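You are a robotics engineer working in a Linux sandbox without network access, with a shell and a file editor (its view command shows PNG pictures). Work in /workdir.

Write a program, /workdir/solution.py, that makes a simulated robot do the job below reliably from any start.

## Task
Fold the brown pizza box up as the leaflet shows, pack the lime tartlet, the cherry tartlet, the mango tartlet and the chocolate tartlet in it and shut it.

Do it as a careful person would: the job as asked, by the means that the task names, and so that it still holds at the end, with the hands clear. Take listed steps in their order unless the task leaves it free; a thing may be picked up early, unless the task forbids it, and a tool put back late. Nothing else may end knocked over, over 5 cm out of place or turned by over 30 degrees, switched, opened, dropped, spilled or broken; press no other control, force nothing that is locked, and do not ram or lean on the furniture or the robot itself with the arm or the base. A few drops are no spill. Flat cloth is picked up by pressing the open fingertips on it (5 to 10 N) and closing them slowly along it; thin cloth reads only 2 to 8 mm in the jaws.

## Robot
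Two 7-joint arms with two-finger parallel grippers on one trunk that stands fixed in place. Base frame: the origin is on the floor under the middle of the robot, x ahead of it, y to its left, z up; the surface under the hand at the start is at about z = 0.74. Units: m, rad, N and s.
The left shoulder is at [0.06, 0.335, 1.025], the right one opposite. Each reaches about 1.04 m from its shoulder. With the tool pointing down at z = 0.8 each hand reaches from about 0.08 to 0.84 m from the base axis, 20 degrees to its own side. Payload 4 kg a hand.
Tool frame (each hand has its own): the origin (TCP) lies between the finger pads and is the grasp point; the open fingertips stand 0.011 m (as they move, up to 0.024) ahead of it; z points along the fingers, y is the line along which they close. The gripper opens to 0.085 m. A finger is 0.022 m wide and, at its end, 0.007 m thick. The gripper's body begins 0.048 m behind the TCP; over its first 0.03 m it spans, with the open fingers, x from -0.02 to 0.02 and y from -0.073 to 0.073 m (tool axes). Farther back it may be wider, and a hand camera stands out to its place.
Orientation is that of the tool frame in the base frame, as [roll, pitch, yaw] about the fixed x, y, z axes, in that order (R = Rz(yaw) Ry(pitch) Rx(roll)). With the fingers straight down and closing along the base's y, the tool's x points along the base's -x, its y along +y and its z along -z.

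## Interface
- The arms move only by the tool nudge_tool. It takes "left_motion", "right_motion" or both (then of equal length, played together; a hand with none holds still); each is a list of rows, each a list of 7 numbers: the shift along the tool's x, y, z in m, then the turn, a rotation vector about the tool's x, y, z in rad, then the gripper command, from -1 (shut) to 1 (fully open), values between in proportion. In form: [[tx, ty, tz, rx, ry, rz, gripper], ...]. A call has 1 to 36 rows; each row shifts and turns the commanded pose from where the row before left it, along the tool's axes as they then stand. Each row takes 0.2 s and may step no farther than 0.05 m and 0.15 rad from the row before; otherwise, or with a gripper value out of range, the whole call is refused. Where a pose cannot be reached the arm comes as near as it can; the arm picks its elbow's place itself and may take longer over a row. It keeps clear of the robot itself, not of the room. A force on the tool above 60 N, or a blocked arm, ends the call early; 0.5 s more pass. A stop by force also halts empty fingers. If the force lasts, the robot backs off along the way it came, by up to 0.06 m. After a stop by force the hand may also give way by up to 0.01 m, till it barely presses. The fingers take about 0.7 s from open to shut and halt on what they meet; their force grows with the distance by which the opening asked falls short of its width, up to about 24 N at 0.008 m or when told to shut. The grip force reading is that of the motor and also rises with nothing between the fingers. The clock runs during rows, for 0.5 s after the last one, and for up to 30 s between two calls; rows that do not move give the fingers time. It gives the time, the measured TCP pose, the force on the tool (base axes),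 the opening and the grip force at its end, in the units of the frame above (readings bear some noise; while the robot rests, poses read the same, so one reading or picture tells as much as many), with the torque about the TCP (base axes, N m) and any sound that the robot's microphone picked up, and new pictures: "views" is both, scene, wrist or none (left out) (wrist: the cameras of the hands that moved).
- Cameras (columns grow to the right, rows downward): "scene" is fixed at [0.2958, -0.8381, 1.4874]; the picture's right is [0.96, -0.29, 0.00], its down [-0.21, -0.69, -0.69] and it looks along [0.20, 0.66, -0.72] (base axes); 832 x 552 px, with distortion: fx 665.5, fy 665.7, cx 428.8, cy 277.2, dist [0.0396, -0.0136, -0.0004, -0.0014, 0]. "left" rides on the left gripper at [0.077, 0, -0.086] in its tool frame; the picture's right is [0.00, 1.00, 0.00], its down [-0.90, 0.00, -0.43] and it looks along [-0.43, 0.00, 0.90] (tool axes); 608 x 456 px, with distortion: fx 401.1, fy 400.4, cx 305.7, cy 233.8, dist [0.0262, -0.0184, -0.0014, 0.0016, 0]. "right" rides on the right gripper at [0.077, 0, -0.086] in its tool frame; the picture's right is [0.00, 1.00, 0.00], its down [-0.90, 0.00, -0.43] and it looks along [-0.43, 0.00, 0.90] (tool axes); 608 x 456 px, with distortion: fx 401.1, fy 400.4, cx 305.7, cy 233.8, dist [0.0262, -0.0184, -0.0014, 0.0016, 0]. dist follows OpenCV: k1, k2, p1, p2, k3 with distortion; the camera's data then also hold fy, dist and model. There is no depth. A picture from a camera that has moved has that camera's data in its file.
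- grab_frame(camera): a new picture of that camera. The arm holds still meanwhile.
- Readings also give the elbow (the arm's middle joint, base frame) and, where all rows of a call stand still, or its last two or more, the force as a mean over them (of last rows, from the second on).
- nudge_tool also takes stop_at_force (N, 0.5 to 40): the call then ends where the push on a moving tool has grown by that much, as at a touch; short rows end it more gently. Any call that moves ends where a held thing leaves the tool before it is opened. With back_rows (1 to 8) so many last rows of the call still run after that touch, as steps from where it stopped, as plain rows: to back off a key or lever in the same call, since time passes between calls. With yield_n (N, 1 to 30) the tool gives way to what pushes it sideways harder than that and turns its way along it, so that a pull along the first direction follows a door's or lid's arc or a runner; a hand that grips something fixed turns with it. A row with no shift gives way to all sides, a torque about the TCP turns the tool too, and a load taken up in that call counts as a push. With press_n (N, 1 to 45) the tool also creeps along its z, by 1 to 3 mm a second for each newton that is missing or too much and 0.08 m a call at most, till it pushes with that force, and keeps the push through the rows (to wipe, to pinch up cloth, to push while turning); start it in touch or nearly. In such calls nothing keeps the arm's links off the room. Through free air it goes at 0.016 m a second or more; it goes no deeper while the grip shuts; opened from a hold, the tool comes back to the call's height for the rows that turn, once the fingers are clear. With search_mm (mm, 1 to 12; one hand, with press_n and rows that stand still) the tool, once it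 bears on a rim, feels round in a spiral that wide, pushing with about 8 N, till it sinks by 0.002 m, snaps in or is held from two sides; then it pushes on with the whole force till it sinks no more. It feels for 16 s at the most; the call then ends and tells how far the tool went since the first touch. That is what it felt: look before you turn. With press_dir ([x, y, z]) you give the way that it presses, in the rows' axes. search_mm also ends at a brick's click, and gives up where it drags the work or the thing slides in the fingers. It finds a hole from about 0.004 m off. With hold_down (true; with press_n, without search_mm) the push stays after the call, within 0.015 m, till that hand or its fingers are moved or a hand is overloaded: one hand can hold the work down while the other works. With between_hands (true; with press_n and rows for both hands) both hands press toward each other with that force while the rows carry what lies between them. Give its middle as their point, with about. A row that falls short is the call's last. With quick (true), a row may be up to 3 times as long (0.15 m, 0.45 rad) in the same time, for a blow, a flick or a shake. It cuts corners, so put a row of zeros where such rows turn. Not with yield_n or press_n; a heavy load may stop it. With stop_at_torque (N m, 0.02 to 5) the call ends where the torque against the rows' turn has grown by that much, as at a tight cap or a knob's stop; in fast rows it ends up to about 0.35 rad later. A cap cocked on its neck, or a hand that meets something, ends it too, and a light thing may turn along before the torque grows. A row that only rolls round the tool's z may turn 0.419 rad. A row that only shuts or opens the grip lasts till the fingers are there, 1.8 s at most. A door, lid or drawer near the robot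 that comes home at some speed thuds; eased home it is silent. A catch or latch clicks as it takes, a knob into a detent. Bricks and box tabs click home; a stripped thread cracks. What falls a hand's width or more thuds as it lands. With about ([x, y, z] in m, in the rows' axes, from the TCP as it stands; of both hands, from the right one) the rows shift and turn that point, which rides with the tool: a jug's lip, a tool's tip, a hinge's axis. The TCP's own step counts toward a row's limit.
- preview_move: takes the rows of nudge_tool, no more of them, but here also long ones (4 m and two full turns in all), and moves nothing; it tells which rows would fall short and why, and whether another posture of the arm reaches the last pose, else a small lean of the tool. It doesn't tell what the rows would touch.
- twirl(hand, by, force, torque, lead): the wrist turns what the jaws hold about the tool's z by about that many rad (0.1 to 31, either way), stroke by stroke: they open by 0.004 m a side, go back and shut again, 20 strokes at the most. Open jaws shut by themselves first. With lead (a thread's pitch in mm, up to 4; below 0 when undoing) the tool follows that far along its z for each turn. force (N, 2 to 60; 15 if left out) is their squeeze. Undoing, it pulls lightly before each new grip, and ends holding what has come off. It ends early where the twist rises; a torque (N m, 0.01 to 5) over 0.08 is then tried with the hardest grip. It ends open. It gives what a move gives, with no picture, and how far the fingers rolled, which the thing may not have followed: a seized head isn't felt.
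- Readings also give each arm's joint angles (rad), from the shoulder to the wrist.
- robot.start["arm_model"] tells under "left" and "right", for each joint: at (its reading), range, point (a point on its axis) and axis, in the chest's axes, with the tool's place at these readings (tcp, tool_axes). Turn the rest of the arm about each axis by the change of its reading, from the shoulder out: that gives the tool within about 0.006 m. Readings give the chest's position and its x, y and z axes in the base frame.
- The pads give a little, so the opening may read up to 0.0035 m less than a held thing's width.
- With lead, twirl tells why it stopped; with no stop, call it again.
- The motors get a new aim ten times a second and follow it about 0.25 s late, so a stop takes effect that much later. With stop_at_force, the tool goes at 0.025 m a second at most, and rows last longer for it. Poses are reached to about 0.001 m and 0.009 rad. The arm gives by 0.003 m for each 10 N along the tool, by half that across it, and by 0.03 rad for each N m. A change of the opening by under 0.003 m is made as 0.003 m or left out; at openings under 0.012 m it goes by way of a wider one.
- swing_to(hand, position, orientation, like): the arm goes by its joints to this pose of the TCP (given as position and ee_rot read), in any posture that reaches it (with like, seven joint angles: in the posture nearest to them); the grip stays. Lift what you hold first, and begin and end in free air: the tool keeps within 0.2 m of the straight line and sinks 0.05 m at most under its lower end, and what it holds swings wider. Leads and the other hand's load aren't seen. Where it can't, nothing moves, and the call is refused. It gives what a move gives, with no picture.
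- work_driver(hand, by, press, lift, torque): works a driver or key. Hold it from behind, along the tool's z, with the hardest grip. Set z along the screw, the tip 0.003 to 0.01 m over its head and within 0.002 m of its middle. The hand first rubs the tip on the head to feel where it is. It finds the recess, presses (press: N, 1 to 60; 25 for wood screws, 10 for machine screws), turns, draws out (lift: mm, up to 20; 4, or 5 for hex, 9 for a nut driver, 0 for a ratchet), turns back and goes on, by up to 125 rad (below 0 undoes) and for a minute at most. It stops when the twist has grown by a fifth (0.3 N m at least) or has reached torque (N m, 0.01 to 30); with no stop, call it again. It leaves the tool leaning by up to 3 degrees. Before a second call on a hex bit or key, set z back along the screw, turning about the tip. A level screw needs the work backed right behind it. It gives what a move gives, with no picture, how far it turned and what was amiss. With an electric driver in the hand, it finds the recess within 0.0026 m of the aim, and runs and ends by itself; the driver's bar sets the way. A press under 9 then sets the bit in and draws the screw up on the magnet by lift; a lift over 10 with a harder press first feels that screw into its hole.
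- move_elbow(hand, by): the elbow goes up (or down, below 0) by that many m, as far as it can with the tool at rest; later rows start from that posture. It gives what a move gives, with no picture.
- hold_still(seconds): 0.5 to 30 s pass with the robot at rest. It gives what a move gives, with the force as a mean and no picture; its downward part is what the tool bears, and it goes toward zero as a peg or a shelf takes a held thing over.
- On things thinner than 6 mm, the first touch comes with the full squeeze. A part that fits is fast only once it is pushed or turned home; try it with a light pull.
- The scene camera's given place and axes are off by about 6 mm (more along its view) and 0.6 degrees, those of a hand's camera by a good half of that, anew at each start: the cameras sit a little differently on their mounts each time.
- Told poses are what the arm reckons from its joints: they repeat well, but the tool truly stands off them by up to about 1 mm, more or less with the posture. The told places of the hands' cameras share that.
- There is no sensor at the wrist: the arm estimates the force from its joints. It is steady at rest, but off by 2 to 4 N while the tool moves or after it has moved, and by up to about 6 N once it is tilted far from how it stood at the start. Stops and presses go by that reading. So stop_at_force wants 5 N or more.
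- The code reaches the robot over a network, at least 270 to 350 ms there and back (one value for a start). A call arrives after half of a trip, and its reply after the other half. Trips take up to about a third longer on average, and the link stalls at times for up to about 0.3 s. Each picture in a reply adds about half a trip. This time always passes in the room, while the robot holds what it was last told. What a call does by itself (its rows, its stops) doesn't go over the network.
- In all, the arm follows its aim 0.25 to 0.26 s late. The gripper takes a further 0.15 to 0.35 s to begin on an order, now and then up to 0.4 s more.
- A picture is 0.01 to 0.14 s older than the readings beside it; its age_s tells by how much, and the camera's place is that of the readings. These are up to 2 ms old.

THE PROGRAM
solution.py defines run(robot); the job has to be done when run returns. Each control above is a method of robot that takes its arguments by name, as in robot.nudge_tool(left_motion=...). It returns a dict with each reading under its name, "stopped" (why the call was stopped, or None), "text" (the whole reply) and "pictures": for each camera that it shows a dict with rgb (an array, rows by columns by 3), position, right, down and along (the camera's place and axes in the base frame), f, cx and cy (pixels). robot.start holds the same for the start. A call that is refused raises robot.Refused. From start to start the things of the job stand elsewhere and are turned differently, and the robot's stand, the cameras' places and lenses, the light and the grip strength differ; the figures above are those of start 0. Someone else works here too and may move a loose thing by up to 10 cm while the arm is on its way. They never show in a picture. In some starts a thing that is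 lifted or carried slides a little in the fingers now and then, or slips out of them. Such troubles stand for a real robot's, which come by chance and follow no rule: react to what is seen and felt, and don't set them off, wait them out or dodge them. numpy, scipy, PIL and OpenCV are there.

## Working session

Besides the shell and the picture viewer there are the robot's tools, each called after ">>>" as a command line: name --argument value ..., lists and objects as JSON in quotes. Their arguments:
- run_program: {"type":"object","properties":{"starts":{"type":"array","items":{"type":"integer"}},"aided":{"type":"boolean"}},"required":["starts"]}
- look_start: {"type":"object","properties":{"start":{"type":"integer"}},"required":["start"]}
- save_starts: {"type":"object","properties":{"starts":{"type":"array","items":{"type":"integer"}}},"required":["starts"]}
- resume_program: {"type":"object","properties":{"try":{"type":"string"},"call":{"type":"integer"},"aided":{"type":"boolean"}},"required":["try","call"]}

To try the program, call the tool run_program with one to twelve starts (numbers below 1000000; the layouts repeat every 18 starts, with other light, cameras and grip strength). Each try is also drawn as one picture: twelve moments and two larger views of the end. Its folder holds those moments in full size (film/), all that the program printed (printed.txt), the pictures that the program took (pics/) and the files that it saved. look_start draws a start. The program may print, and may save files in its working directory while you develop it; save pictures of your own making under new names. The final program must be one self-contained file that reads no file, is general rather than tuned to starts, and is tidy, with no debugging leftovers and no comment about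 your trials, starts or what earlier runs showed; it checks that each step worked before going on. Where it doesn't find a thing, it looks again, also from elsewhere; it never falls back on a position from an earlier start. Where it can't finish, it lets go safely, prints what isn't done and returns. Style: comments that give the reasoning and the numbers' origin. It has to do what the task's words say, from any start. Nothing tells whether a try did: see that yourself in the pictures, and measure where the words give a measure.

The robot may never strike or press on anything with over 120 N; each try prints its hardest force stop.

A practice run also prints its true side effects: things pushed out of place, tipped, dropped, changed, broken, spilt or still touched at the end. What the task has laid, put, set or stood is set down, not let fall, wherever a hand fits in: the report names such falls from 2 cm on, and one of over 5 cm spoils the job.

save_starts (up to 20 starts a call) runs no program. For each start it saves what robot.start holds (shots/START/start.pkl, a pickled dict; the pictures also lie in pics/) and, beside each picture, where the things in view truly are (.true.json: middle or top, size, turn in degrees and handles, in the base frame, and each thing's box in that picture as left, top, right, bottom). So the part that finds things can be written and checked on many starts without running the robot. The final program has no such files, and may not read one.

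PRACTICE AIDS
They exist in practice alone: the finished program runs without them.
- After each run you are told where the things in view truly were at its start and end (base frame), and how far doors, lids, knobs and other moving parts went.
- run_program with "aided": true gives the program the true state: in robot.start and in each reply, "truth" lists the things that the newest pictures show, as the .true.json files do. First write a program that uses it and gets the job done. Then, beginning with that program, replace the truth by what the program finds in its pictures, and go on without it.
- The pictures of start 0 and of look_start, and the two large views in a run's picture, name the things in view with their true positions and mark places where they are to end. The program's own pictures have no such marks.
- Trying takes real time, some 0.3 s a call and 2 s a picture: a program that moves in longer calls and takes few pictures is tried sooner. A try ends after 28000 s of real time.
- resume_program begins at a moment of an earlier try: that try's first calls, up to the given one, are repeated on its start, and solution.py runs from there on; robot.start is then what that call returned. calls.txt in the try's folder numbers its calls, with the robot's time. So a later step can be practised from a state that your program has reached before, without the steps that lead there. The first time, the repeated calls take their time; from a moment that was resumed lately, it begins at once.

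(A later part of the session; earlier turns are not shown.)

```bash
cd /workdir; sed -n 1,360p src/p6.py
```

```text
# --------------------------------------------------------------------------- the job

# Where a finger comes down beside the blank to take hold of an edge (box frame).
BITE_SPOTS = vec((-153, 0, 0), (153, 0, 0), (-141, 243, 0), (141, 243, 0), (0, -209, 0), (0, 376, 0))
# Where the tartlets go: room for the fingers all round, and for the wings and the flap along the walls.
SLOTS = [vec(36, 40, CARD), vec(-36, 40, CARD), vec(36, -34, CARD), vec(-36, -34, CARD)]
# Places of the fingertips (x, y to the hand's own side, z) from which the cameras look outward for tartlets.
LOOKOUTS = [(600, 330, 350), (600, 150, 330), (440, 420, 330), (440, 150, 330)]


class Job:
    """The steps of the job. Each one starts from a fresh look and ends with one that checks it."""

    def __init__(self, robot):
        self.arms = Arms(robot)
        self.mounts = {hand: np.zeros(6) for hand in HANDS}
        self.box = self.table = None
        self.front = self.rear = None       # the hands on the front wall's side and on the lid's side
        self.tartlets = {}                  # where each was last seen or set down, in the room
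        self.sighted = set()                # those that have been seen since they were last asked for
        self.fallen = set()                 # those that slipped out and have to be set down properly
        self.bias = np.zeros(3)             # from where the box is seen to where it is felt
        self.extra = dict.fromkeys(PANELS, 0)       # how much farther a crease has to be folded on another try

    # ------------------------------------------------------------------ seeing

    def shoot(self, paths):
        """Moves, comes to rest and takes a picture with each hand that moved."""
        self.arms.travel(paths, views='wrist')
        pictures = [Picture(self.arms.reply['pictures'][hand], self.mounts[hand], self.arms.gap[hand] < 5)
                    for hand in paths]
        for found in map(find_tartlets, pictures):
            self.tartlets.update(found)
            self.sighted.update(found)
        return pictures

    def headroom(self):
        return max(self.box.height() + 40, 110)

    def rise(self, hand):
        """A waypoint straight above the hand that clears the box."""
        tip, along = self.arms.tip(hand), self.arms.measured(hand)[1][:, 2] @ self.arms.frame.axes
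        return Way(self.arms.nearest(hand, vec(*tip[:2], max(tip[2], self.headroom())), along))

    def shoot_box(self):
        """One camera above the tray and one above the lid, each looking toward its end of the box.

        When the lid stands up, the front hand stays outside and tilts to look in, which shows the whole floor.
        """
        self.arms.frame = upright = Frame(hand=self.box.frame.hand)
        standing = self.headroom() > 150
        views = (((-130, 240, 0.55), (207, 320, 0)) if standing else ((-62, 230, 0), (262, 230, 0)))
        paths = {}
        for hand, camera, (y, z, tilt) in zip((self.front, self.rear), (Y, -Y), views):
            tip, along = upright.from_room(self.box.frame.to_room((0, y, z))), -Z + tilt * Y
            paths[hand] = [self.rise(hand), Way(self.arms.nearest(hand, tip, along), along, camera, 0)]
        return self.shoot(paths)

    def look(self, creases=(), *guesses):
        """Finds the box anew and measures the named creases.

        Each guess holds angles that a step may have left; the one that suits the pictures best is taken.
        """
        folds = [{**self.box.folds, **guess} for guess in guesses or [{}]]
        frame = self.box.frame
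        for again in (False, True):
            boxes = [Box(frame, guess) for guess in folds]
            self.box = max(boxes, key=Box.height)
            pictures = self.shoot_box()
            box = max((climb(pictures, box) for box in boxes), key=lambda result: result[1])[0]
            for name in creases:
                box = scan(pictures, box, name)
            box, share = refine(pictures, box, creases)
            # A box that has moved far is looked at again from right above its new place.
            if share > 0.7 and (again or np.linalg.norm(box.frame.origin - frame.origin) < 30):
                self.box, self.arms.frame = box, box.frame.shifted(self.bias)
                return
            frame = box.frame
        raise Trouble('the box does not look as it should')

    def look_out(self, names):
        """Looks around from one place after another until the named tartlets have been seen."""
        self.arms.frame, pictures = ROOM, []
        self.sighted -= set(names)
        for x, y, z in LOOKOUTS:
            pictures += self.shoot({hand: [self.rise(hand), Way(vec(x, side * y, z), -Z, -side * Y, 0)]
                                    for hand, side in zip(HANDS, (1, -1))})
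            if self.sighted.issuperset(names):
                return pictures
        pictures += self.shoot_box()
        if not self.sighted.issuperset(names):
            raise Trouble('not in sight: the %s tartlet' % min(set(names) - self.sighted))
        return pictures

    def survey(self):
        """Finds the blank, the tartlets, the table's edge and the leaflet, and calibrates the hand cameras."""
        self.arms.frame, paths = ROOM, {}
        for hand, side in zip(HANDS, (1, -1)):
            paths[hand] = [Way(vec(420, side * 230, 350), -Z, -X, 0)]
            if np.abs(np.subtract(self.arms.reply[hand + '_joint angles'], POSTURE)).max() > 2:
                self.arms.swing(hand, paths[hand][0].tip)
        first = self.shoot(paths)
        self.box = search_blank(first)
        self.front, self.rear = HANDS[::-1] if self.box.frame.hand > 0 else HANDS
        # Between the two views each hand makes a quarter turn, which tells its camera's offset from the box's.
        second = self.shoot_box()
        for mount in self.mounts.values():
            mount[:] = 0
        self.box, share = refine(first + second, refine(first + second, self.box)[0], calibrate=True)
        if share < 0.85:
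            raise Trouble('the blank was not found')
        around = self.look_out([name for name in FILLINGS if name not in self.tartlets])
        self.table = Table(second + around, self.box, self.tartlets)

    # ------------------------------------------------------------------ handling a tartlet

    def grasp_for(self, name, hand, lean):
        """The fingers' direction and the camera's side for taking a tartlet where it stands (room frame).

        The hand leans toward the robot if it has to reach far, and turns if a finger would have no room.
        """
        place, walls = self.tartlets[name], rim(self.box)[0][0]
        walls = walls[(walls[:, 2] > 6) & (walls[:, 2] < 120), :2]
        others = [spot[:2] for other, spot in self.tartlets.items() if other != name]

        def room(camera):
            fingers = place[:2] + np.outer([-41, 41], np.cross(Z, camera)[:2])
            return min([20, *(np.linalg.norm(fingers - spot, axis=1).min() - 27 for spot in others),
                        np.linalg.norm(fingers[:, None] - walls, axis=2).min(initial=20)])

        side = 1 if hand == 'left' else -1
        camera = max((turned(Z, side * yaw) @ -X for yaw in (0, 30, -30, 60, 90)), key=room)
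        while lean < 35 and self.arms.overreach(hand, place + 60 * Z, -Z * cosd(lean) - camera * sind(lean)).any():
            lean += 5
        return -Z * cosd(lean) - camera * sind(lean), camera

    @staticmethod
    def grip_offset(along):
        """From a tartlet's foot to the fingertips that hold it by the rim, 4 mm clear of the ground."""
        return RIM * Z + along * (RIM - 4 - 11 * np.hypot(*along[:2])) / -along[2]

    def pick(self, name, hand, lean=0):
        """Takes a tartlet by its rim; returns the fingers' direction."""
        arms = self.arms
        arms.frame, other = ROOM, HANDS[hand == 'left']
        arms.travel({other: [self.rise(other), Way(vec(430, 430 if other == 'left' else -430, 260), -Z, -X)]})
        for _ in range(4):
            place, (along, camera) = self.tartlets[name], self.grasp_for(name, hand, lean)
            offset = self.grip_offset(along)
            ways = [Way(place + offset + 60 * Z, along, camera, 85)]
            if np.linalg.norm(arms.tip(hand) - ways[0].tip) > 40:
                over = arms.nearest(hand, place + offset + self.headroom() * Z, along)
                ways = [self.rise(hand), Way(over, along, camera, 85)] + ways
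            # It may have been moved while the hand was on its way, so the last look is from right above it.
            seen = find_tartlets(self.shoot({hand: ways})[0]).get(name)
            if seen is None:
                arms.move({hand: [self.rise(hand)]})
                self.look_out([name])
                raise Trouble('the %s tartlet was not where it had been' % name)
            if np.linalg.norm(seen - place) < 15:
                break
        arms.move({hand: [Way(seen + offset + 48 * Z, gap=70, rows=3)]})
        arms.move({hand: [Way(seen + offset + self.ground(seen) * Z)]}, stop_at_force=8)
        # The fluted rim is 51 to 55 mm across and the grip grows by 2.6 N a mm, while 7 N leave a dent. So the
        # jaws work up to 5.5 N; as they skip steps under 3 mm, each try starts from a wider opening.
        gap = 51
        while gap > 45:
            for opening in (gap + 5, gap):
                with suppress(Trouble):     # the first touch is at times taken for a lost grip
                    arms.move({hand: [Way(gap=opening, rows=4)]})
            if self.gripping(hand, 4):
                return along, camera
            if arms.opening(hand) < 56:
                gap -= np.clip((5.5 - arms.reply[hand + '_grip_force']) / 2.6, 0.5, 1.8)
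            else:
                gap -= 0.3
        raise Trouble('the %s tartlet is not in the fingers' % name)

    def gripping(self, hand, force=1.0):
        return 45 < self.arms.opening(hand) < 56 and self.arms.reply[hand + '_grip_force'] >= force

    def ground(self, place):
        """The height of what lies under a place: card or the table."""
        x, y, _ = self.box.frame.from_room(place)
        flat = self.box.folds['back'] < 10
        return CARD if abs(x) < 91 and -97 < y < (323 if flat else 97) else 0

    def carry(self, name, hand, grasp, route):
        """Carries the held tartlet's foot along (room place, fingers' direction) pairs and sets it down."""
        arms, (along, camera) = self.arms, grasp
        route = [(vec(*self.tartlets[name][:2], route[0][0][2]), along)] + route
        ways = [Way(place + self.grip_offset(direction), direction, camera, rows=2) for place, direction in route]
        try:
            try:
                arms.move({hand: ways[:-1]}, step=25)
            except Trouble:
                # One that has only slid in the fingers is set down and taken anew, but not on top of a wall.
                if not self.gripping(hand) or arms.tip(hand)[2] < ways[-2].tip[2] - 10:
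                    raise
                arms.move({hand: ways[-2:-1]}, step=25)
            with suppress(Trouble):     # touching down early may be taken for a lost grip
                arms.move({hand: [Way(ways[-1].tip + 6 * Z), Way(ways[-1].tip, rows=3), Way()]}, step=15)
            if not self.gripping(hand):
                raise Trouble('the %s tartlet slipped out' % name)
        except Trouble:
            self.fallen.add(name)
            raise
        finally:
            # Also after a stop: a tartlet that is still held is lowered until it stands, never let fall.
            self.let_go(name, hand)

    def let_go(self, name, hand):
        arms = self.arms
        offset = self.grip_offset(arms.measured(hand)[1][:, 2])
        place = (arms.tip(hand) - offset) * vec(1, 1, 0)
        down = place + offset + self.ground(place) * Z
        if self.gripping(hand) and arms.tip(hand)[2] > down[2] + 3:
            with suppress(Trouble):
                arms.move({hand: [Way(down)]}, stop_at_force=6)
        self.tartlets[name] = place
        arms.move({hand: [Way(gap=63, rows=4), Way(arms.tip(hand) + 10 * Z, rows=2), Way(arms.tip(hand) + 65 * Z)]})

    def carry_height(self, name, places):
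        """A tartlet goes just above the table, so that a slip does no harm, unless another is in the way."""
        line = np.vstack([np.linspace(start[:2], end[:2], 30) for start, end in zip(places, places[1:])])
        near = any(np.linalg.norm(line - spot[:2], axis=1).min() < 82
                   for other, spot in self.tartlets.items() if other != name)
        return 38 if near else 10

    def make_room(self, frames, margin):
        """Sets aside any tartlet that the box, going through these places, or the fingers at its edges would hit."""
        pegs = [place + 8 * out for across in SIDES for place, out, _ in in_nooks(across)]
        outline = np.vstack([np.vstack([rim(Box(frame, self.box.folds))[0][0, ::3], frame.to_room(pegs)])[:, :2]
                             for frame in frames])
        spots = frames[-1].to_room(BITE_SPOTS)[:, :2]

        def clearance(places):
            return np.minimum(KDTree(outline).query(places[..., :2])[0] - 32, KDTree(spots).query(places[..., :2])[0] - 48)

        for name in FILLINGS:
            if clearance(self.tartlets[name]) >= margin:
                continue
            hand = 'left' if self.tartlets[name][1] > 0 else 'right'
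            self.arms.frame = ROOM
            free = GRID[::3, ::3][mean_over(self.table.top, 0, 45)[::3, ::3] > 0.98]
            free = free[(clearance(free) > margin + 15) & (np.abs(free[:, 1]) < 540)]
            for other, place in self.tartlets.items():
                free = free[np.linalg.norm(free - place, axis=1) > (100 if other != name else 0)]
            free = [place for place in free[np.argsort(np.linalg.norm(free - self.tartlets[name], axis=1))]
                    if place[0] > 370 and not self.arms.overreach(hand, place + 60 * Z).any()]
            if not free:
                raise Trouble('no room to set the %s tartlet aside' % name)
            grasp = self.pick(name, hand)
            height = self.carry_height(name, [self.tartlets[name], free[0]])
            self.carry(name, hand, grasp, [(free[0] + height * Z, grasp[0]), (free[0], grasp[0])])
            self.look()

    # ------------------------------------------------------------------ placing the box

    def slide_box(self, lowest, highest, choices):
        """Slides the box square in front of the robot, its floor's middle between these x.

        Both pegs take their places against the card, in the best of the `choices`, and move as one.
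        """
        arms, side = self.arms, self.box.frame.hand
        hands = (self.front, self.rear)

        def course():
            x, y, _ = pose = self.box.frame.pose
            inset = min((highest - lowest) / 2, 15)
            goal = vec(np.clip(x, lowest + inset, highest - inset), side * np.clip(side * y, -105, -75), 0)
            return [Frame(*between, side) for between in np.linspace(pose, goal, 9)]

        def leeway(pegs):
            """The pegs must stay on the table and off the leaflet, and should be in reach when upright."""
            tips = [(hand, frame.to_room(peg[0])) for frame in frames for hand, peg in zip(hands, pegs)]
            return min(min(tip[0] - self.table.edge, np.linalg.norm(self.table.leaflet - tip, axis=1).min(initial=99) - 20,
                           30 - np.linalg.norm(arms.overreach(hand, tip)) / 4) for hand, tip in tips)

        def ways(hand, peg):
            place, out, push = peg

            def at(frame, off=0, height=0, force=0 * Z, rows=1):
                tip = frame.to_room(place + off * out)
                along = unit(arms.overreach(hand, tip) - WRIST * Z)
                tip = arms.nearest(hand, tip + (height + 11 * np.hypot(*along[:2])) * Z, along)
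                return Way(tip, along, frame.axes @ -X, 0, frame.axes @ force, rows)

            first, last, down = frames[0], frames[-1], push * Z
            return ([self.rise(hand), at(first, 9, 100)],
                    [at(first, 9, 10), at(first, 9, 0, down, 3), Way(), at(first, 0, 0, push, 4), Way()]
                    + [at(frame, 0, 0, push, rows) for frame in frames[1:]]
                    + [Way(rows=2), at(last, 4, 0, down, 2), at(last, 4, 6, rows=2), at(last, 4, 70)])

        for _ in range(4):
            x, y, yaw = self.box.frame.pose
            if lowest <= x <= highest and -120 <= side * y <= -60 and abs(yaw) < 2:
                return
            self.make_room(course()[1:], 8)
            arms.frame, frames = ROOM, course()
            pegs = max(choices, key=leeway)
            rows = 1 + int(max(np.linalg.norm(frames[1].to_room(peg[0]) - frames[0].to_room(peg[0])) for peg in pegs) / 8)
            paths = {hand: ways(hand, peg) for hand, peg in zip(hands, pegs)}
            arms.travel({hand: path[0] for hand, path in paths.items()})
            arms.move({hand: path[1] for hand, path in paths.items()})
            self.box = Box(frames[-1], self.box.folds)
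            self.look()
        raise Trouble('the box does not slide into place')

    def place_blank(self):
        """Both arms must reach all edges, and a finger needs 30 mm between the far edge and the leaflet."""
        leaflet, edge = self.table.leaflet, self.table.edge
        beside = np.abs(leaflet[:, 1] * self.box.frame.hand - 10) < 260
        highest = min(562, leaflet[beside, 0].min(initial=1000) - 182)
        lowest = max(edge + 150, min(490, highest - 20))
        if lowest > highest - 10:
            # The table's edge must not lie where a finger feels for the card: let the near edges overhang instead.
            lowest, highest = edge + 101, edge + 111
        self.slide_box(lowest, highest, [in_nooks(across) for across in SIDES])
        self.make_room([self.box.frame], 4)

    # ------------------------------------------------------------------ folding

    def approach(self, paths):
        """Brings both hands in from their own ends of the box, so that they don't meet on the way."""
        apart = max(0, 230 - (paths[self.rear][0].tip[1] - paths[self.front][0].tip[1])) / 2
        first = {}
        for hand, end in ((self.front, -1), (self.rear, 1)):
            way = paths[hand][0]
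            first[hand] = [Way(self.arms.nearest(hand, way.tip + vec(0, end * apart, 20), way.along),
                               way.along, way.camera, way.gap)]
        self.arms.travel(first)
        self.arms.move(paths)

    def leave(self):
        """Lifts both hands off the box and draws them apart."""
        tips = {hand: self.arms.tip(hand) for hand in HANDS}
        apart = max(0, 230 - (tips[self.rear][1] - tips[self.front][1])) / 2
        paths = {}
        for hand, end in ((self.front, -1), (self.rear, 1)):
            above = self.rise(hand)
            paths[hand] = [Way(tips[hand] + 3 * Z, rows=2), above, Way(above.tip + end * apart * Y)]
        self.arms.move(paths)

    def bite(self, hand, fold, squeeze, rises):
        """Lifts a panel that lies flat on the table, where no finger gets under it.

        The peg presses against the card's edge and takes it up by friction, first a little and then far
        enough for the crease to keep 12 degrees. Each touch also measures where the edge is.
        """
        arms, out = self.arms, fold.out

        def lifting(angle):
            return (-squeeze * np.interp(angle, [15, 35], [1, 0.8]) * fold.radial(angle)
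                    + fold.lift * min(1, 0.13 + 0.095 * angle) * fold.normal(angle))

        for rise in rises:
            # A light push on the table keeps the tip as low as it can be.
            arms.move({hand: [fold.way(0, -4 * Z, 2, off=3), Way(rows=2), fold.way(0, -4 * Z),
```

```bash
cd /workdir; sed -n 360,700p src/p6.py
```

```text
            arms.move({hand: [fold.way(0, -4 * Z, 2, off=3), Way(rows=2), fold.way(0, -4 * Z),
                              Way(push=-squeeze * out - 3 * Z, rows=3), Way(rows=2)]})
            miss = (arms.tip(hand) - fold.way(0).tip) @ out
            if abs(miss) > 6 or arms.force(hand) @ out > -0.35 * squeeze:
                raise Trouble('the edge is not where it was seen')
            arms.frame = arms.frame.shifted(miss * out)
            angles = fold.angle_at(np.r_[0, 0, np.arange(1, min(rise, 6)), np.arange(6, rise, 2), rise])
            arms.move({hand: [fold.way(0, -squeeze * out - 3 * Z, 2)] + [fold.way(a, lifting(a)) for a in angles]})
            if arms.force(hand) @ out > -0.3 * squeeze:
                raise Trouble('the finger slipped off the edge')
            # Card that snaps back loses its set, so it is eased down.
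            back = np.linspace(1, 0.35, 5)[1:] * angles[-1]
            arms.move({hand: [fold.way(a, -0.7 * squeeze * fold.radial(a)) for a in back] + [fold.way(back[-1], None, 3, off=4)]})

    def push_up(self, hand, fold, start, top, lean, ears=0.0):
        """Folds a panel that stands `start` degrees off the table on to `top`; returns the force's course."""
        # The tip starts on the table, in case the panel has sprung back farther than expected.
        depth = min(fold.length * sind(start), 12)

        def push(angle):
            lift = fold.lift * min(1, 0.2 + (angle - start) / 25)
            if angle < 40:      # the edge is still carried by friction
                inward = min(2 + 1.85 * fold.lift, 1.1 * fold.lift / sind(angle))
                return -inward * fold.out + Z * (lift - inward * sind(angle)) / cosd(angle)
            if angle < 90:
                return -fold.out * lift / sind(angle)
            return (lift + ears * max(0, angle - 131)) * fold.normal(angle)

        angles = [*np.arange(start, 45, 3), *np.arange(max(start, 48), top, 6), top, top, top]
        self.arms.move({hand: [fold.way(start, -3 * Z, 2, depth, off=4), Way(rows=2), fold.way(start, push(start) - 3 * Z, 3, depth)]
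                        + [fold.way(a, push(a), 1, np.interp(a, [12, 50, 70], [depth, 12, 9]), np.interp(a, [50, top], [0, lean]))
                           for a in angles]})
        return push

    def start_fold(self, name, fold, pusher, holder, hold, squeeze=21, rise=25):
        """Holds the box and gets the peg under a panel's edge; returns the angle from which to push on."""
        arms, start = self.arms, self.box.folds[name]
        self.make_room([self.box.frame], 0)
        outside = fold.way(0, off=7) if start < 11 else fold.way(start, off=10)
        self.approach({holder: hold[0], pusher: [Way(vec(*outside.tip[:2], 100), -Z, fold.camera, 0), Way(outside.tip + 8 * Z)]})
        if start >= 11:
            arms.move({holder: hold[1]})
            return start
        arms.move({holder: hold[1], pusher: [fold.way(0, -4 * Z, 3, off=5)]})
        self.bite(pusher, fold, squeeze, (3, rise))
        return 12 if fold.length < 50 else 5

    def crease(self, name, fold, pusher, holder, hold, top, least, ears=0.0):
        """Folds a panel past its place, to `top`, so that it springs back to at least `least`."""
        if self.box.folds[name] >= least:
            return
        arms, lean, top = self.arms, 12, min(top + self.extra[name], 165)
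        start = self.start_fold(name, fold, pusher, holder, hold, rise=25 if fold.length > 40 else 20)
        aim = top - 3
        push = self.push_up(pusher, fold, start, aim, lean, ears)
        for _ in range(3):
            short = top - fold.angle_under(arms.tip(pusher), lean)
            if short < 1:
                break
            aim += short
            arms.move({pusher: [fold.way(aim, push(top), 2, 9, lean), Way(rows=2)]})
        arms.wait(8)
        arms.move({pusher: [fold.way(a, fold.lift * fold.normal(a) * max(0, (a / top - KEPT) / (1 - KEPT)), 1, 9,
                                     np.interp(a, [50, top], [0, lean])) for a in np.arange(top, KEPT * top - 15, -8)]})
        self.leave()
        self.look([name], {name: KEPT * top})
        if self.box.folds[name] < least:
            if self.box.folds[name] > least - 20:
                self.extra[name] += (least + 3 - self.box.folds[name]) / KEPT
            raise Trouble('the %s stands at %.0f degrees' % (name, self.box.folds[name]))

    def crease_across(self, name, across, y, half_width, length, **angles):
        """A side or a wing. The arm on that end of the box reaches farther, so it takes the far place of the two.

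        The other hand holds the card down in line with the push and leans out of the pusher's way.
        """
        own, other = (self.rear, self.front) if y > 100 else (self.front, self.rear)
        pusher, holder = (own, other) if across > 0 else (other, own)
        hold = holding((-40 * across, y), (-0.42 if across > 0 else 0.15) * X, vec(8 * across, 0, -36))
        self.crease(name, Fold((across * half_width, y), across * X, length, -X, 6), pusher, holder, hold, **angles)

    def fold_side(self, across):
        # Sides that lean out leave the front wall without a stop; past 92 degrees their ears catch on the floor.
        self.crease_across(SIDES[across] + ' side', across, 0, 91.4, 43.3, top=145, least=82, ears=0.6)

    def fold_wing(self, across):
        # Wings that lean in a little find their own way inside the walls as the lid comes down.
        self.crease_across(SIDES[across] + ' wing', across, 243, 87, 35.5, top=156, least=89)

    def fold_flap(self):
        # Left short of square, the flap later presses against the front wall, and that keeps the lid shut.
        self.crease('flap', Fold((0, 322.7), Y, 35, -Y, 6), self.rear, self.front,
                    holding((0, 175), -0.4 * Y, vec(0, 8, -36)), top=112, least=56)

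    def fold_ears(self, end):
        arms, top = self.arms, 146
        pusher, holder = (self.front, self.rear) if end < 0 else (self.rear, self.front)
        names = {across: '%s %s ear' % (word, 'front' if end < 0 else 'back') for across, word in SIDES.items()}
        hold = holding((0, -125 * end), -0.3 * end * Y, -15 * Z)
        self.approach({holder: hold[0] + hold[1], pusher: [Way(vec(0, 130 * end, 100), -Z, -X, 0)]})
        for across in [across for across, name in names.items() if self.box.folds[name] < 60]:
            start = around_ear(across, end, -42)
            arms.move({pusher: [Way(start.tip + 70 * Z), start]
                       + [around_ear(across, end, a) for a in [*range(-30, top, 10), top]]})
            arms.wait(4)
            # On the way back the peg must not slide outward along the ear: that would drag the side open.
            back = [around_ear(across, end, a) for a in range(top - 10, 104, -10)]
            clear = back[-1].tip + 27 * end * Y
            arms.move({pusher: back + [Way(clear, rows=4), Way(clear + 70 * Z)]})
        self.leave()
        self.look([*names.values(), 'near side', 'far side'], dict.fromkeys(names.values(), 83))
        if min(self.box.folds[name] for name in names.values()) < 60:
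            raise Trouble('an ear still stands out')

    def fold_front(self):
        """Raises the front wall and, without letting go, rolls the inner wall over the ears until its tabs click."""
        arms, pusher, holder = self.arms, self.front, self.rear
        fold, hold = Fold((0, -96.6), -Y, 91.4, Y, 3), holding((0, 80), 0.6 * Y, vec(0, -4, -36))

        def roll(holder_push, *ways):
            arms.move({pusher: list(ways), holder: [Way(push=vec(0, *holder_push), rows=sum(way.rows for way in ways))]})

        if self.box.folds['front'] > 80 and self.box.folds['inner'] > 80:
            return
        if self.box.folds['inner'] < 25:
            self.push_up(pusher, fold, self.start_fold('front', fold, pusher, holder, hold, squeeze=13, rise=44), 97, 0)
            roll((-3, -38), *[over_front(a, 36) for a in (30, 40, 50, 60, 70)])
            roll((0, -38), over_front(80, 35), over_front(90, 33), over_front(100, 33))
        else:
            # A wall that has sprung back is curled already: push it upright and ride over its top.
            self.approach({holder: hold[0] + hold[1], pusher: [Way(vec(0, -165, 100), -Z, Y, 0), Way(vec(0, -165, 32))]})
            roll((-3, -38), Way(vec(0, -109, 36), push=4 * Y, rows=8), Way(vec(0, -107, 47), push=vec(0, 5, -2), rows=4),
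                 Way(vec(0, -98, 49), push=vec(0, 5, -9), rows=4), Way(vec(0, -70, 45), push=vec(0, 3, -8), rows=5))
        roll((0, -38), over_front(110, 33), over_front(120, 34), over_front(130, 35))
        # The holder bears down harder as the tabs scrape over the floor, which takes up to 27 N.
        roll((5, -46), over_front(140, 36), over_front(148, 37), over_front(155, 38))
        roll((12, -50), over_front(160, 38, (-14, -1)), over_front(165, 38, (-22, 0), 3))
        roll((18, -50), over_front(170, 38, (-27, 1), 3), over_front(175, 38, (-30, 2), 3), over_front(180, 38, (-30, 0), 4))
        # Now the inner wall lies against the ears, which tells where the box is more exactly than the cameras.
        wall = arms.tip(pusher)[1] - 11
        if wall < -100 or arms.force(pusher)[1] > -12:
            raise Trouble('the front wall has slipped from under the finger')
        felt = arms.frame.to_room((0, wall + 89.8, 0))
        # Turned to a flat side, the fingers widen above the wall and press its top, which drives the tabs home.
        roll((7, -40), at_foot(wall, 0, 12, (-14, 2), 4), *[at_foot(wall, turn, 12, (-14, 0)) for turn in range(15, 91, 15)])
        roll((6, -36), at_foot(wall, 90, 6, (-13, -12), 4), at_foot(wall, 90, 5, (-13, -36), 8), Way(rows=2))
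        roll((0, -30), at_foot(wall + 1, 90, 8, (0, 0), 5), at_foot(wall + 15, 90, 12, (0, 0)), at_foot(wall + 25, 90, 70, (0, 0)))
        self.leave()
        upright = dict.fromkeys(['near side', 'far side', 'near front ear', 'far front ear'], 89)
        self.look(['front'], {'front': 89.5, 'top': 80, 'inner': 99, **upright}, {'front': 52, 'top': 40, 'inner': 63})
        if self.box.folds['front'] < 80 or self.box.folds['inner'] < 80:
            raise Trouble('the front wall did not lock')
        self.bias = np.clip(self.box.frame.from_room(felt)[1], -4, 4) * Y
        arms.frame = self.box.frame.shifted(self.bias)

    # ------------------------------------------------------------------ the lid

    def raise_lid(self):
        """Folds the back wall up; it springs back to about 45 degrees and leaves the lid standing open."""
        arms, hand, holder, flap = self.arms, self.rear, self.front, self.box.folds['flap']
        # The holder stands well inside, or the tray would tip over its front edge, and leans away from the lid.
        hold = holding((0, -35), -0.58 * Y, -25 * Z, Y)
        toward_robot = max(0, self.box.frame.pose[0] - 530) / WRIST * X

        def by_flap(slope, radius=14, gap=0, pull=3):
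            radial, (along, inward) = lid_axes(slope + flap)[0], lid_axes(slope)
            return Way(lid_point(slope / 2, slope / 2, 182.9) + radius * radial, toward_robot - radial, -X, gap,
                       pull * along + 1.2 * min(1, slope / 25) * inward)

        def under(slope, off=0):
            way = on_lid(slope / 2, slope / 2, 184.2, 48, 0)
            return Way(lid_point(slope / 2, slope / 2, 184.2) - MID * lid_axes(slope)[1] + 20 * way.along
                       - 12.5 * vec(0, -cosd(48), sind(48)) + off * Y, way.along, -X, 0)

        if self.box.folds['back'] + self.box.folds['lid'] < 18:
            # Lifted by its flap and set back, the lid stays high enough for a finger to get under it.
            self.approach({holder: hold[0], hand: [by_flap(0, 100, 26, 0), by_flap(0, 45, 26, 0)]})
            arms.move({holder: hold[1], hand: [by_flap(0, 14, 26, 0), Way(gap=0, rows=6)]})
            arms.move({hand: [by_flap(slope) for slope in (0, 1, *range(4, 65, 4))]})
            arms.wait(4)
            arms.move({hand: [by_flap(slope, pull=0) for slope in range(60, 23, -4)] + [Way(gap=26, rows=5), by_flap(24, 55, 26, 0)]})
        else:
            self.approach({holder: hold[0] + hold[1], hand: [Way(vec(0, 380, self.headroom() + 20), -Z, -X, 0)]})
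        start = under(16, 45)
        # The back wall's crease is the stiffer one, so it only folds if the finger pushes close to it.
        arms.move({hand: [Way(start.tip + 70 * Z, start.along, -X, 0), start] + [under(slope) for slope in range(16, 41, 6)]
                   + [on_lid(*at) for at in ((23, 25, 162, 50), (28, 32, 160, 58), (30, 32, 160, 65), (31, 32, 110, 65),
                                             (33, 30, 60, 63), (38, 30, 45, 57))]}, step=20)
        arms.move({hand: [on_lid(back, 30, 45, np.interp(back, [40, 90], [57, 20])) for back in range(45, 91, 5)]
                   + [on_lid(90, 35, 45, 20, 6, 0.4, 3)]}, step=20)
        arms.wait(6)
        arms.move({hand: [on_lid(back, np.interp(back, [45, 90], [15, 30]), 45, np.interp(back, [52, 102], [57, 20]), 0)
                          for back in range(90, 44, -5)]}, step=20)
        tip = arms.tip(hand)
        arms.move({hand: [Way(tip + vec(0, 100, 40)), Way(tip + vec(0, 190, 140))],
                   holder: [Way(arms.tip(holder) + 3 * Z, rows=2), Way(arms.tip(holder) + 100 * Z)]})
        self.look(['back', 'lid'], {'back': 43, 'lid': 15}, {'back': 30, 'lid': 37}, {'back': 8, 'lid': 10})
        if self.box.folds['back'] + self.box.folds['lid'] < 45:
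            raise Trouble('the back wall is not up')

    def shut(self):
        """One hand brings the lid over; the other holds the box, and then tucks the flap in behind the front wall."""
        arms, hand, other, rest = self.arms, self.rear, self.front, self.box.folds['flap']
        start = on_lid(44, 16, 45, 57, 0)
        # The tartlets fill the floor, so the box is held by the front wall's top.
        self.approach({other: [Way(vec(0, -99, 80), -Z + 0.75 * Y, -X, 0), Way(vec(0, -99, 47), rows=4), Way(push=vec(0, 3, -16), rows=3)],
                       hand: [Way(vec(0, 360, 260), -Z - 0.5 * Y, -X, 0), Way(start.tip + vec(0, 170, 90), start.along)]})
        arms.move({hand: [Way(start.tip + vec(0, 100, 40)), start]
                   + [on_lid(back, np.interp(back, [50, 90], [19, 30]), 45, np.interp(back, [50, 90], [57, 20]))
                      for back in range(50, 91, 5)]}, step=20)
        arms.move({hand: [on_lid(90, lid, 45, 20, None, 0.2) for lid in range(33, 61, 3)]})
        arms.move({other: [Way(vec(0, -103, 52), rows=3), Way(vec(0, -140, 70)), Way(vec(0, -150, 110), -Z + 0.36 * Y, Y)]})
        arms.move({hand: [on_lid(90, lid, 45, 20) for lid in (62, 64, 66, 68)]})
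        arms.move({other: [on_flap(158, rest, rest, 15, 1), on_flap(158, rest, rest, 0, 3)]})
        # At 100 degrees the flap just clears the wall; folded much farther it would lose the spring that holds the lid.
        for slopes, flaps in (((158, 158), (rest, 94)), ((158, 165), (94, 100)), ((165, 170.6), (100, 100))):
            steps = np.linspace(*zip(slopes, flaps), 7 if slopes[1] == 158 else 4)[1:]
            share = np.interp(steps[:, 1], [rest, 94], [0.2, 1])
            arms.move({other: [on_flap(slope, flap, rest) for slope, flap in steps],
                       hand: [on_lid(90, slope - 90, 45, 20, 5 + 6 * part, 0.15 * part, 2) for slope, part in zip(steps[:, 0], share)]})
        tip = arms.tip(other)
        arms.move({other: [Way(tip + vec(0, -6, 2), rows=4), Way(tip + vec(0, -25, 8), rows=2), Way(vec(0, -120, 100))],
                   hand: [on_lid(90, 81, 45, 20, 8, 0, 6)]})
        arms.move({other: [Way(vec(0, -68, 100), -Z + 0.2 * Y), Way(vec(0, -68, 80)), Way(vec(0, -68, 47.5), rows=10),
                           Way(push=-3 * Z, rows=3)]})
        arms.move({hand: [Way(arms.tip(hand) + vec(0, 20, 40), rows=4), Way(vec(0, 180, 130))]})
        arms.wait(4)
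        arms.move({other: [Way(vec(0, -65, 55), rows=5), Way(vec(0, -80, 130))]})
        arms.wait(3)
        tucked = dict.fromkeys(['flap', 'near wing', 'far wing', 'near back ear', 'far back ear'], 89)
        self.look(['lid'], {'back': 88, 'lid': 92, **tucked}, {'back': 50, 'lid': 50})
        if self.box.folds['back'] + self.box.folds['lid'] < 176:
            raise Trouble('the lid does not stay shut')

    # ------------------------------------------------------------------ packing

    def packed(self, name):
        """Whether a tartlet has been set on the box's floor, clear of the wings and the flap."""
        return name not in self.fallen and np.abs(self.box.frame.from_room(self.tartlets[name]) - 2 * Y)[:2].max() < 49

    def pack_one(self):
        """Takes the next tartlet to a free slot: low beside the box, and then just high enough over a wall."""
        frame = self.box.frame
        places = {name: frame.from_room(place) for name, place in self.tartlets.items()}
        # From behind the lid the way leads round its near side, from elsewhere over the front wall.
        gates = {name: vec(-128, 300, 0) if place[1] > 100 else vec(0, -143, 0) for name, place in places.items()}
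        name = min((name for name in FILLINGS if not self.packed(name)),
                   key=lambda name: (np.abs(places[name]).max() > 90, np.linalg.norm(places[name] - gates[name])))
        gate, behind = gates[name], places[name][1] > 100
        slot = max(SLOTS if behind else SLOTS[2:] + SLOTS[:2],
                   key=lambda slot: min(66, *(np.linalg.norm(slot - place) for other, place in places.items() if other != name)))
        hand = self.rear if behind else self.front
        self.fallen.discard(name)
        grasp = along, camera = self.pick(name, hand, 15 if behind else 0)
        x, y, _ = start = frame.from_room(self.tartlets[name])
        if max(abs(x), abs(y)) < 90:
            route = [start]
            slot = max(SLOTS, key=lambda slot: min(66, *(np.linalg.norm(slot - place) for other, place in places.items()
                                                       if other != name)) - np.linalg.norm(slot - start) / 50)
        elif behind:
            route = ([vec(x, max(y, gate[1]), 0), gate] if x > gate[0] else [start]) + [vec(gate[0], slot[1], 0)]
        else:
            route = [vec(x, min(y, gate[1]), 0), vec(slot[0], gate[1], 0)]
        route, slot = [frame.to_room(place) for place in route], frame.to_room(slot)
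        height = self.carry_height(name, [self.tartlets[name]] + route)
        over = (38 if len(route) == 1 else 52) * Z      # the tartlets are 30 mm high and the walls 45
        # Beside the lid the hand leans just enough to keep its body clear of it.
        beside = -Z * cosd(15) - camera * sind(15) if behind else along
        self.carry(name, hand, grasp, [(place + height * Z, beside if index else along) for index, place in enumerate(route)]
                   + [(route[-1] + over, beside)] * 2 + [(slot * vec(1, 1, 0) + over, along), (slot, along)])

    def pack(self):
        while not all(map(self.packed, FILLINGS)):
            self.pack_one()
        self.sighted.clear()
        self.look()
        if len(self.sighted) < len(FILLINGS):
            self.look_out(set(FILLINGS) - self.sighted)
        if not all(map(self.packed, FILLINGS)):
            raise Trouble('a tartlet is not in the box')

    # ------------------------------------------------------------------ the whole

    def steps(self):
        """Each step's name, its work, and the creases that a failed try may have left anywhere."""
        return [('find the things', self.survey, []),
                ('slide the blank into reach', self.place_blank, []),
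                ('fold the near side', lambda: self.fold_side(-1), ['near side']),
                ('fold the far side', lambda: self.fold_side(1), ['far side']),
                ('fold the front ears', lambda: self.fold_ears(-1), ['near front ear', 'far front ear']),
                ('fold the back ears', lambda: self.fold_ears(1), ['near back ear', 'far back ear']),
                ('lock the front wall', self.fold_front, ['front']),
                ('crease the near wing', lambda: self.fold_wing(-1), ['near wing']),
                ('crease the far wing', lambda: self.fold_wing(1), ['far wing']),
                ('crease the flap', self.fold_flap, ['flap']),
                ("slide the box back from the table's edge", lambda: self.slide_box(self.table.edge + 145, 640, [INSIDE_FAR_WALLS]), []),
                ('raise the back wall', self.raise_lid, ['back', 'lid']),
                ('pack the tartlets', self.pack, []),
                ('shut the lid', self.shut, ['back', 'lid'])]

    def attempt(self, work, creases, tries):
        """Does a step; after a failure the hands draw back, the box is looked at, and the step begins again."""
        for count in range(tries):
            try:
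                if count:
                    self.arms.withdraw(130)
                    if self.table:
                        self.look(creases)
                work()
                return True
            except (Trouble, self.arms.robot.Refused) as trouble:
                print('  trouble:', trouble)
        return False


def run(robot):
    job = Job(robot)
    steps = job.steps()
    for index, (name, work, creases) in enumerate(steps):
        if not job.attempt(work, creases, 6 if work == job.pack else 3):
            with suppress(Trouble, robot.Refused):
                job.arms.withdraw(150)
            print('Not done: ' + '; '.join(step[0] for step in steps[index:]) + '.')
            return
    print('Done: the box is folded, packed and shut.')
```

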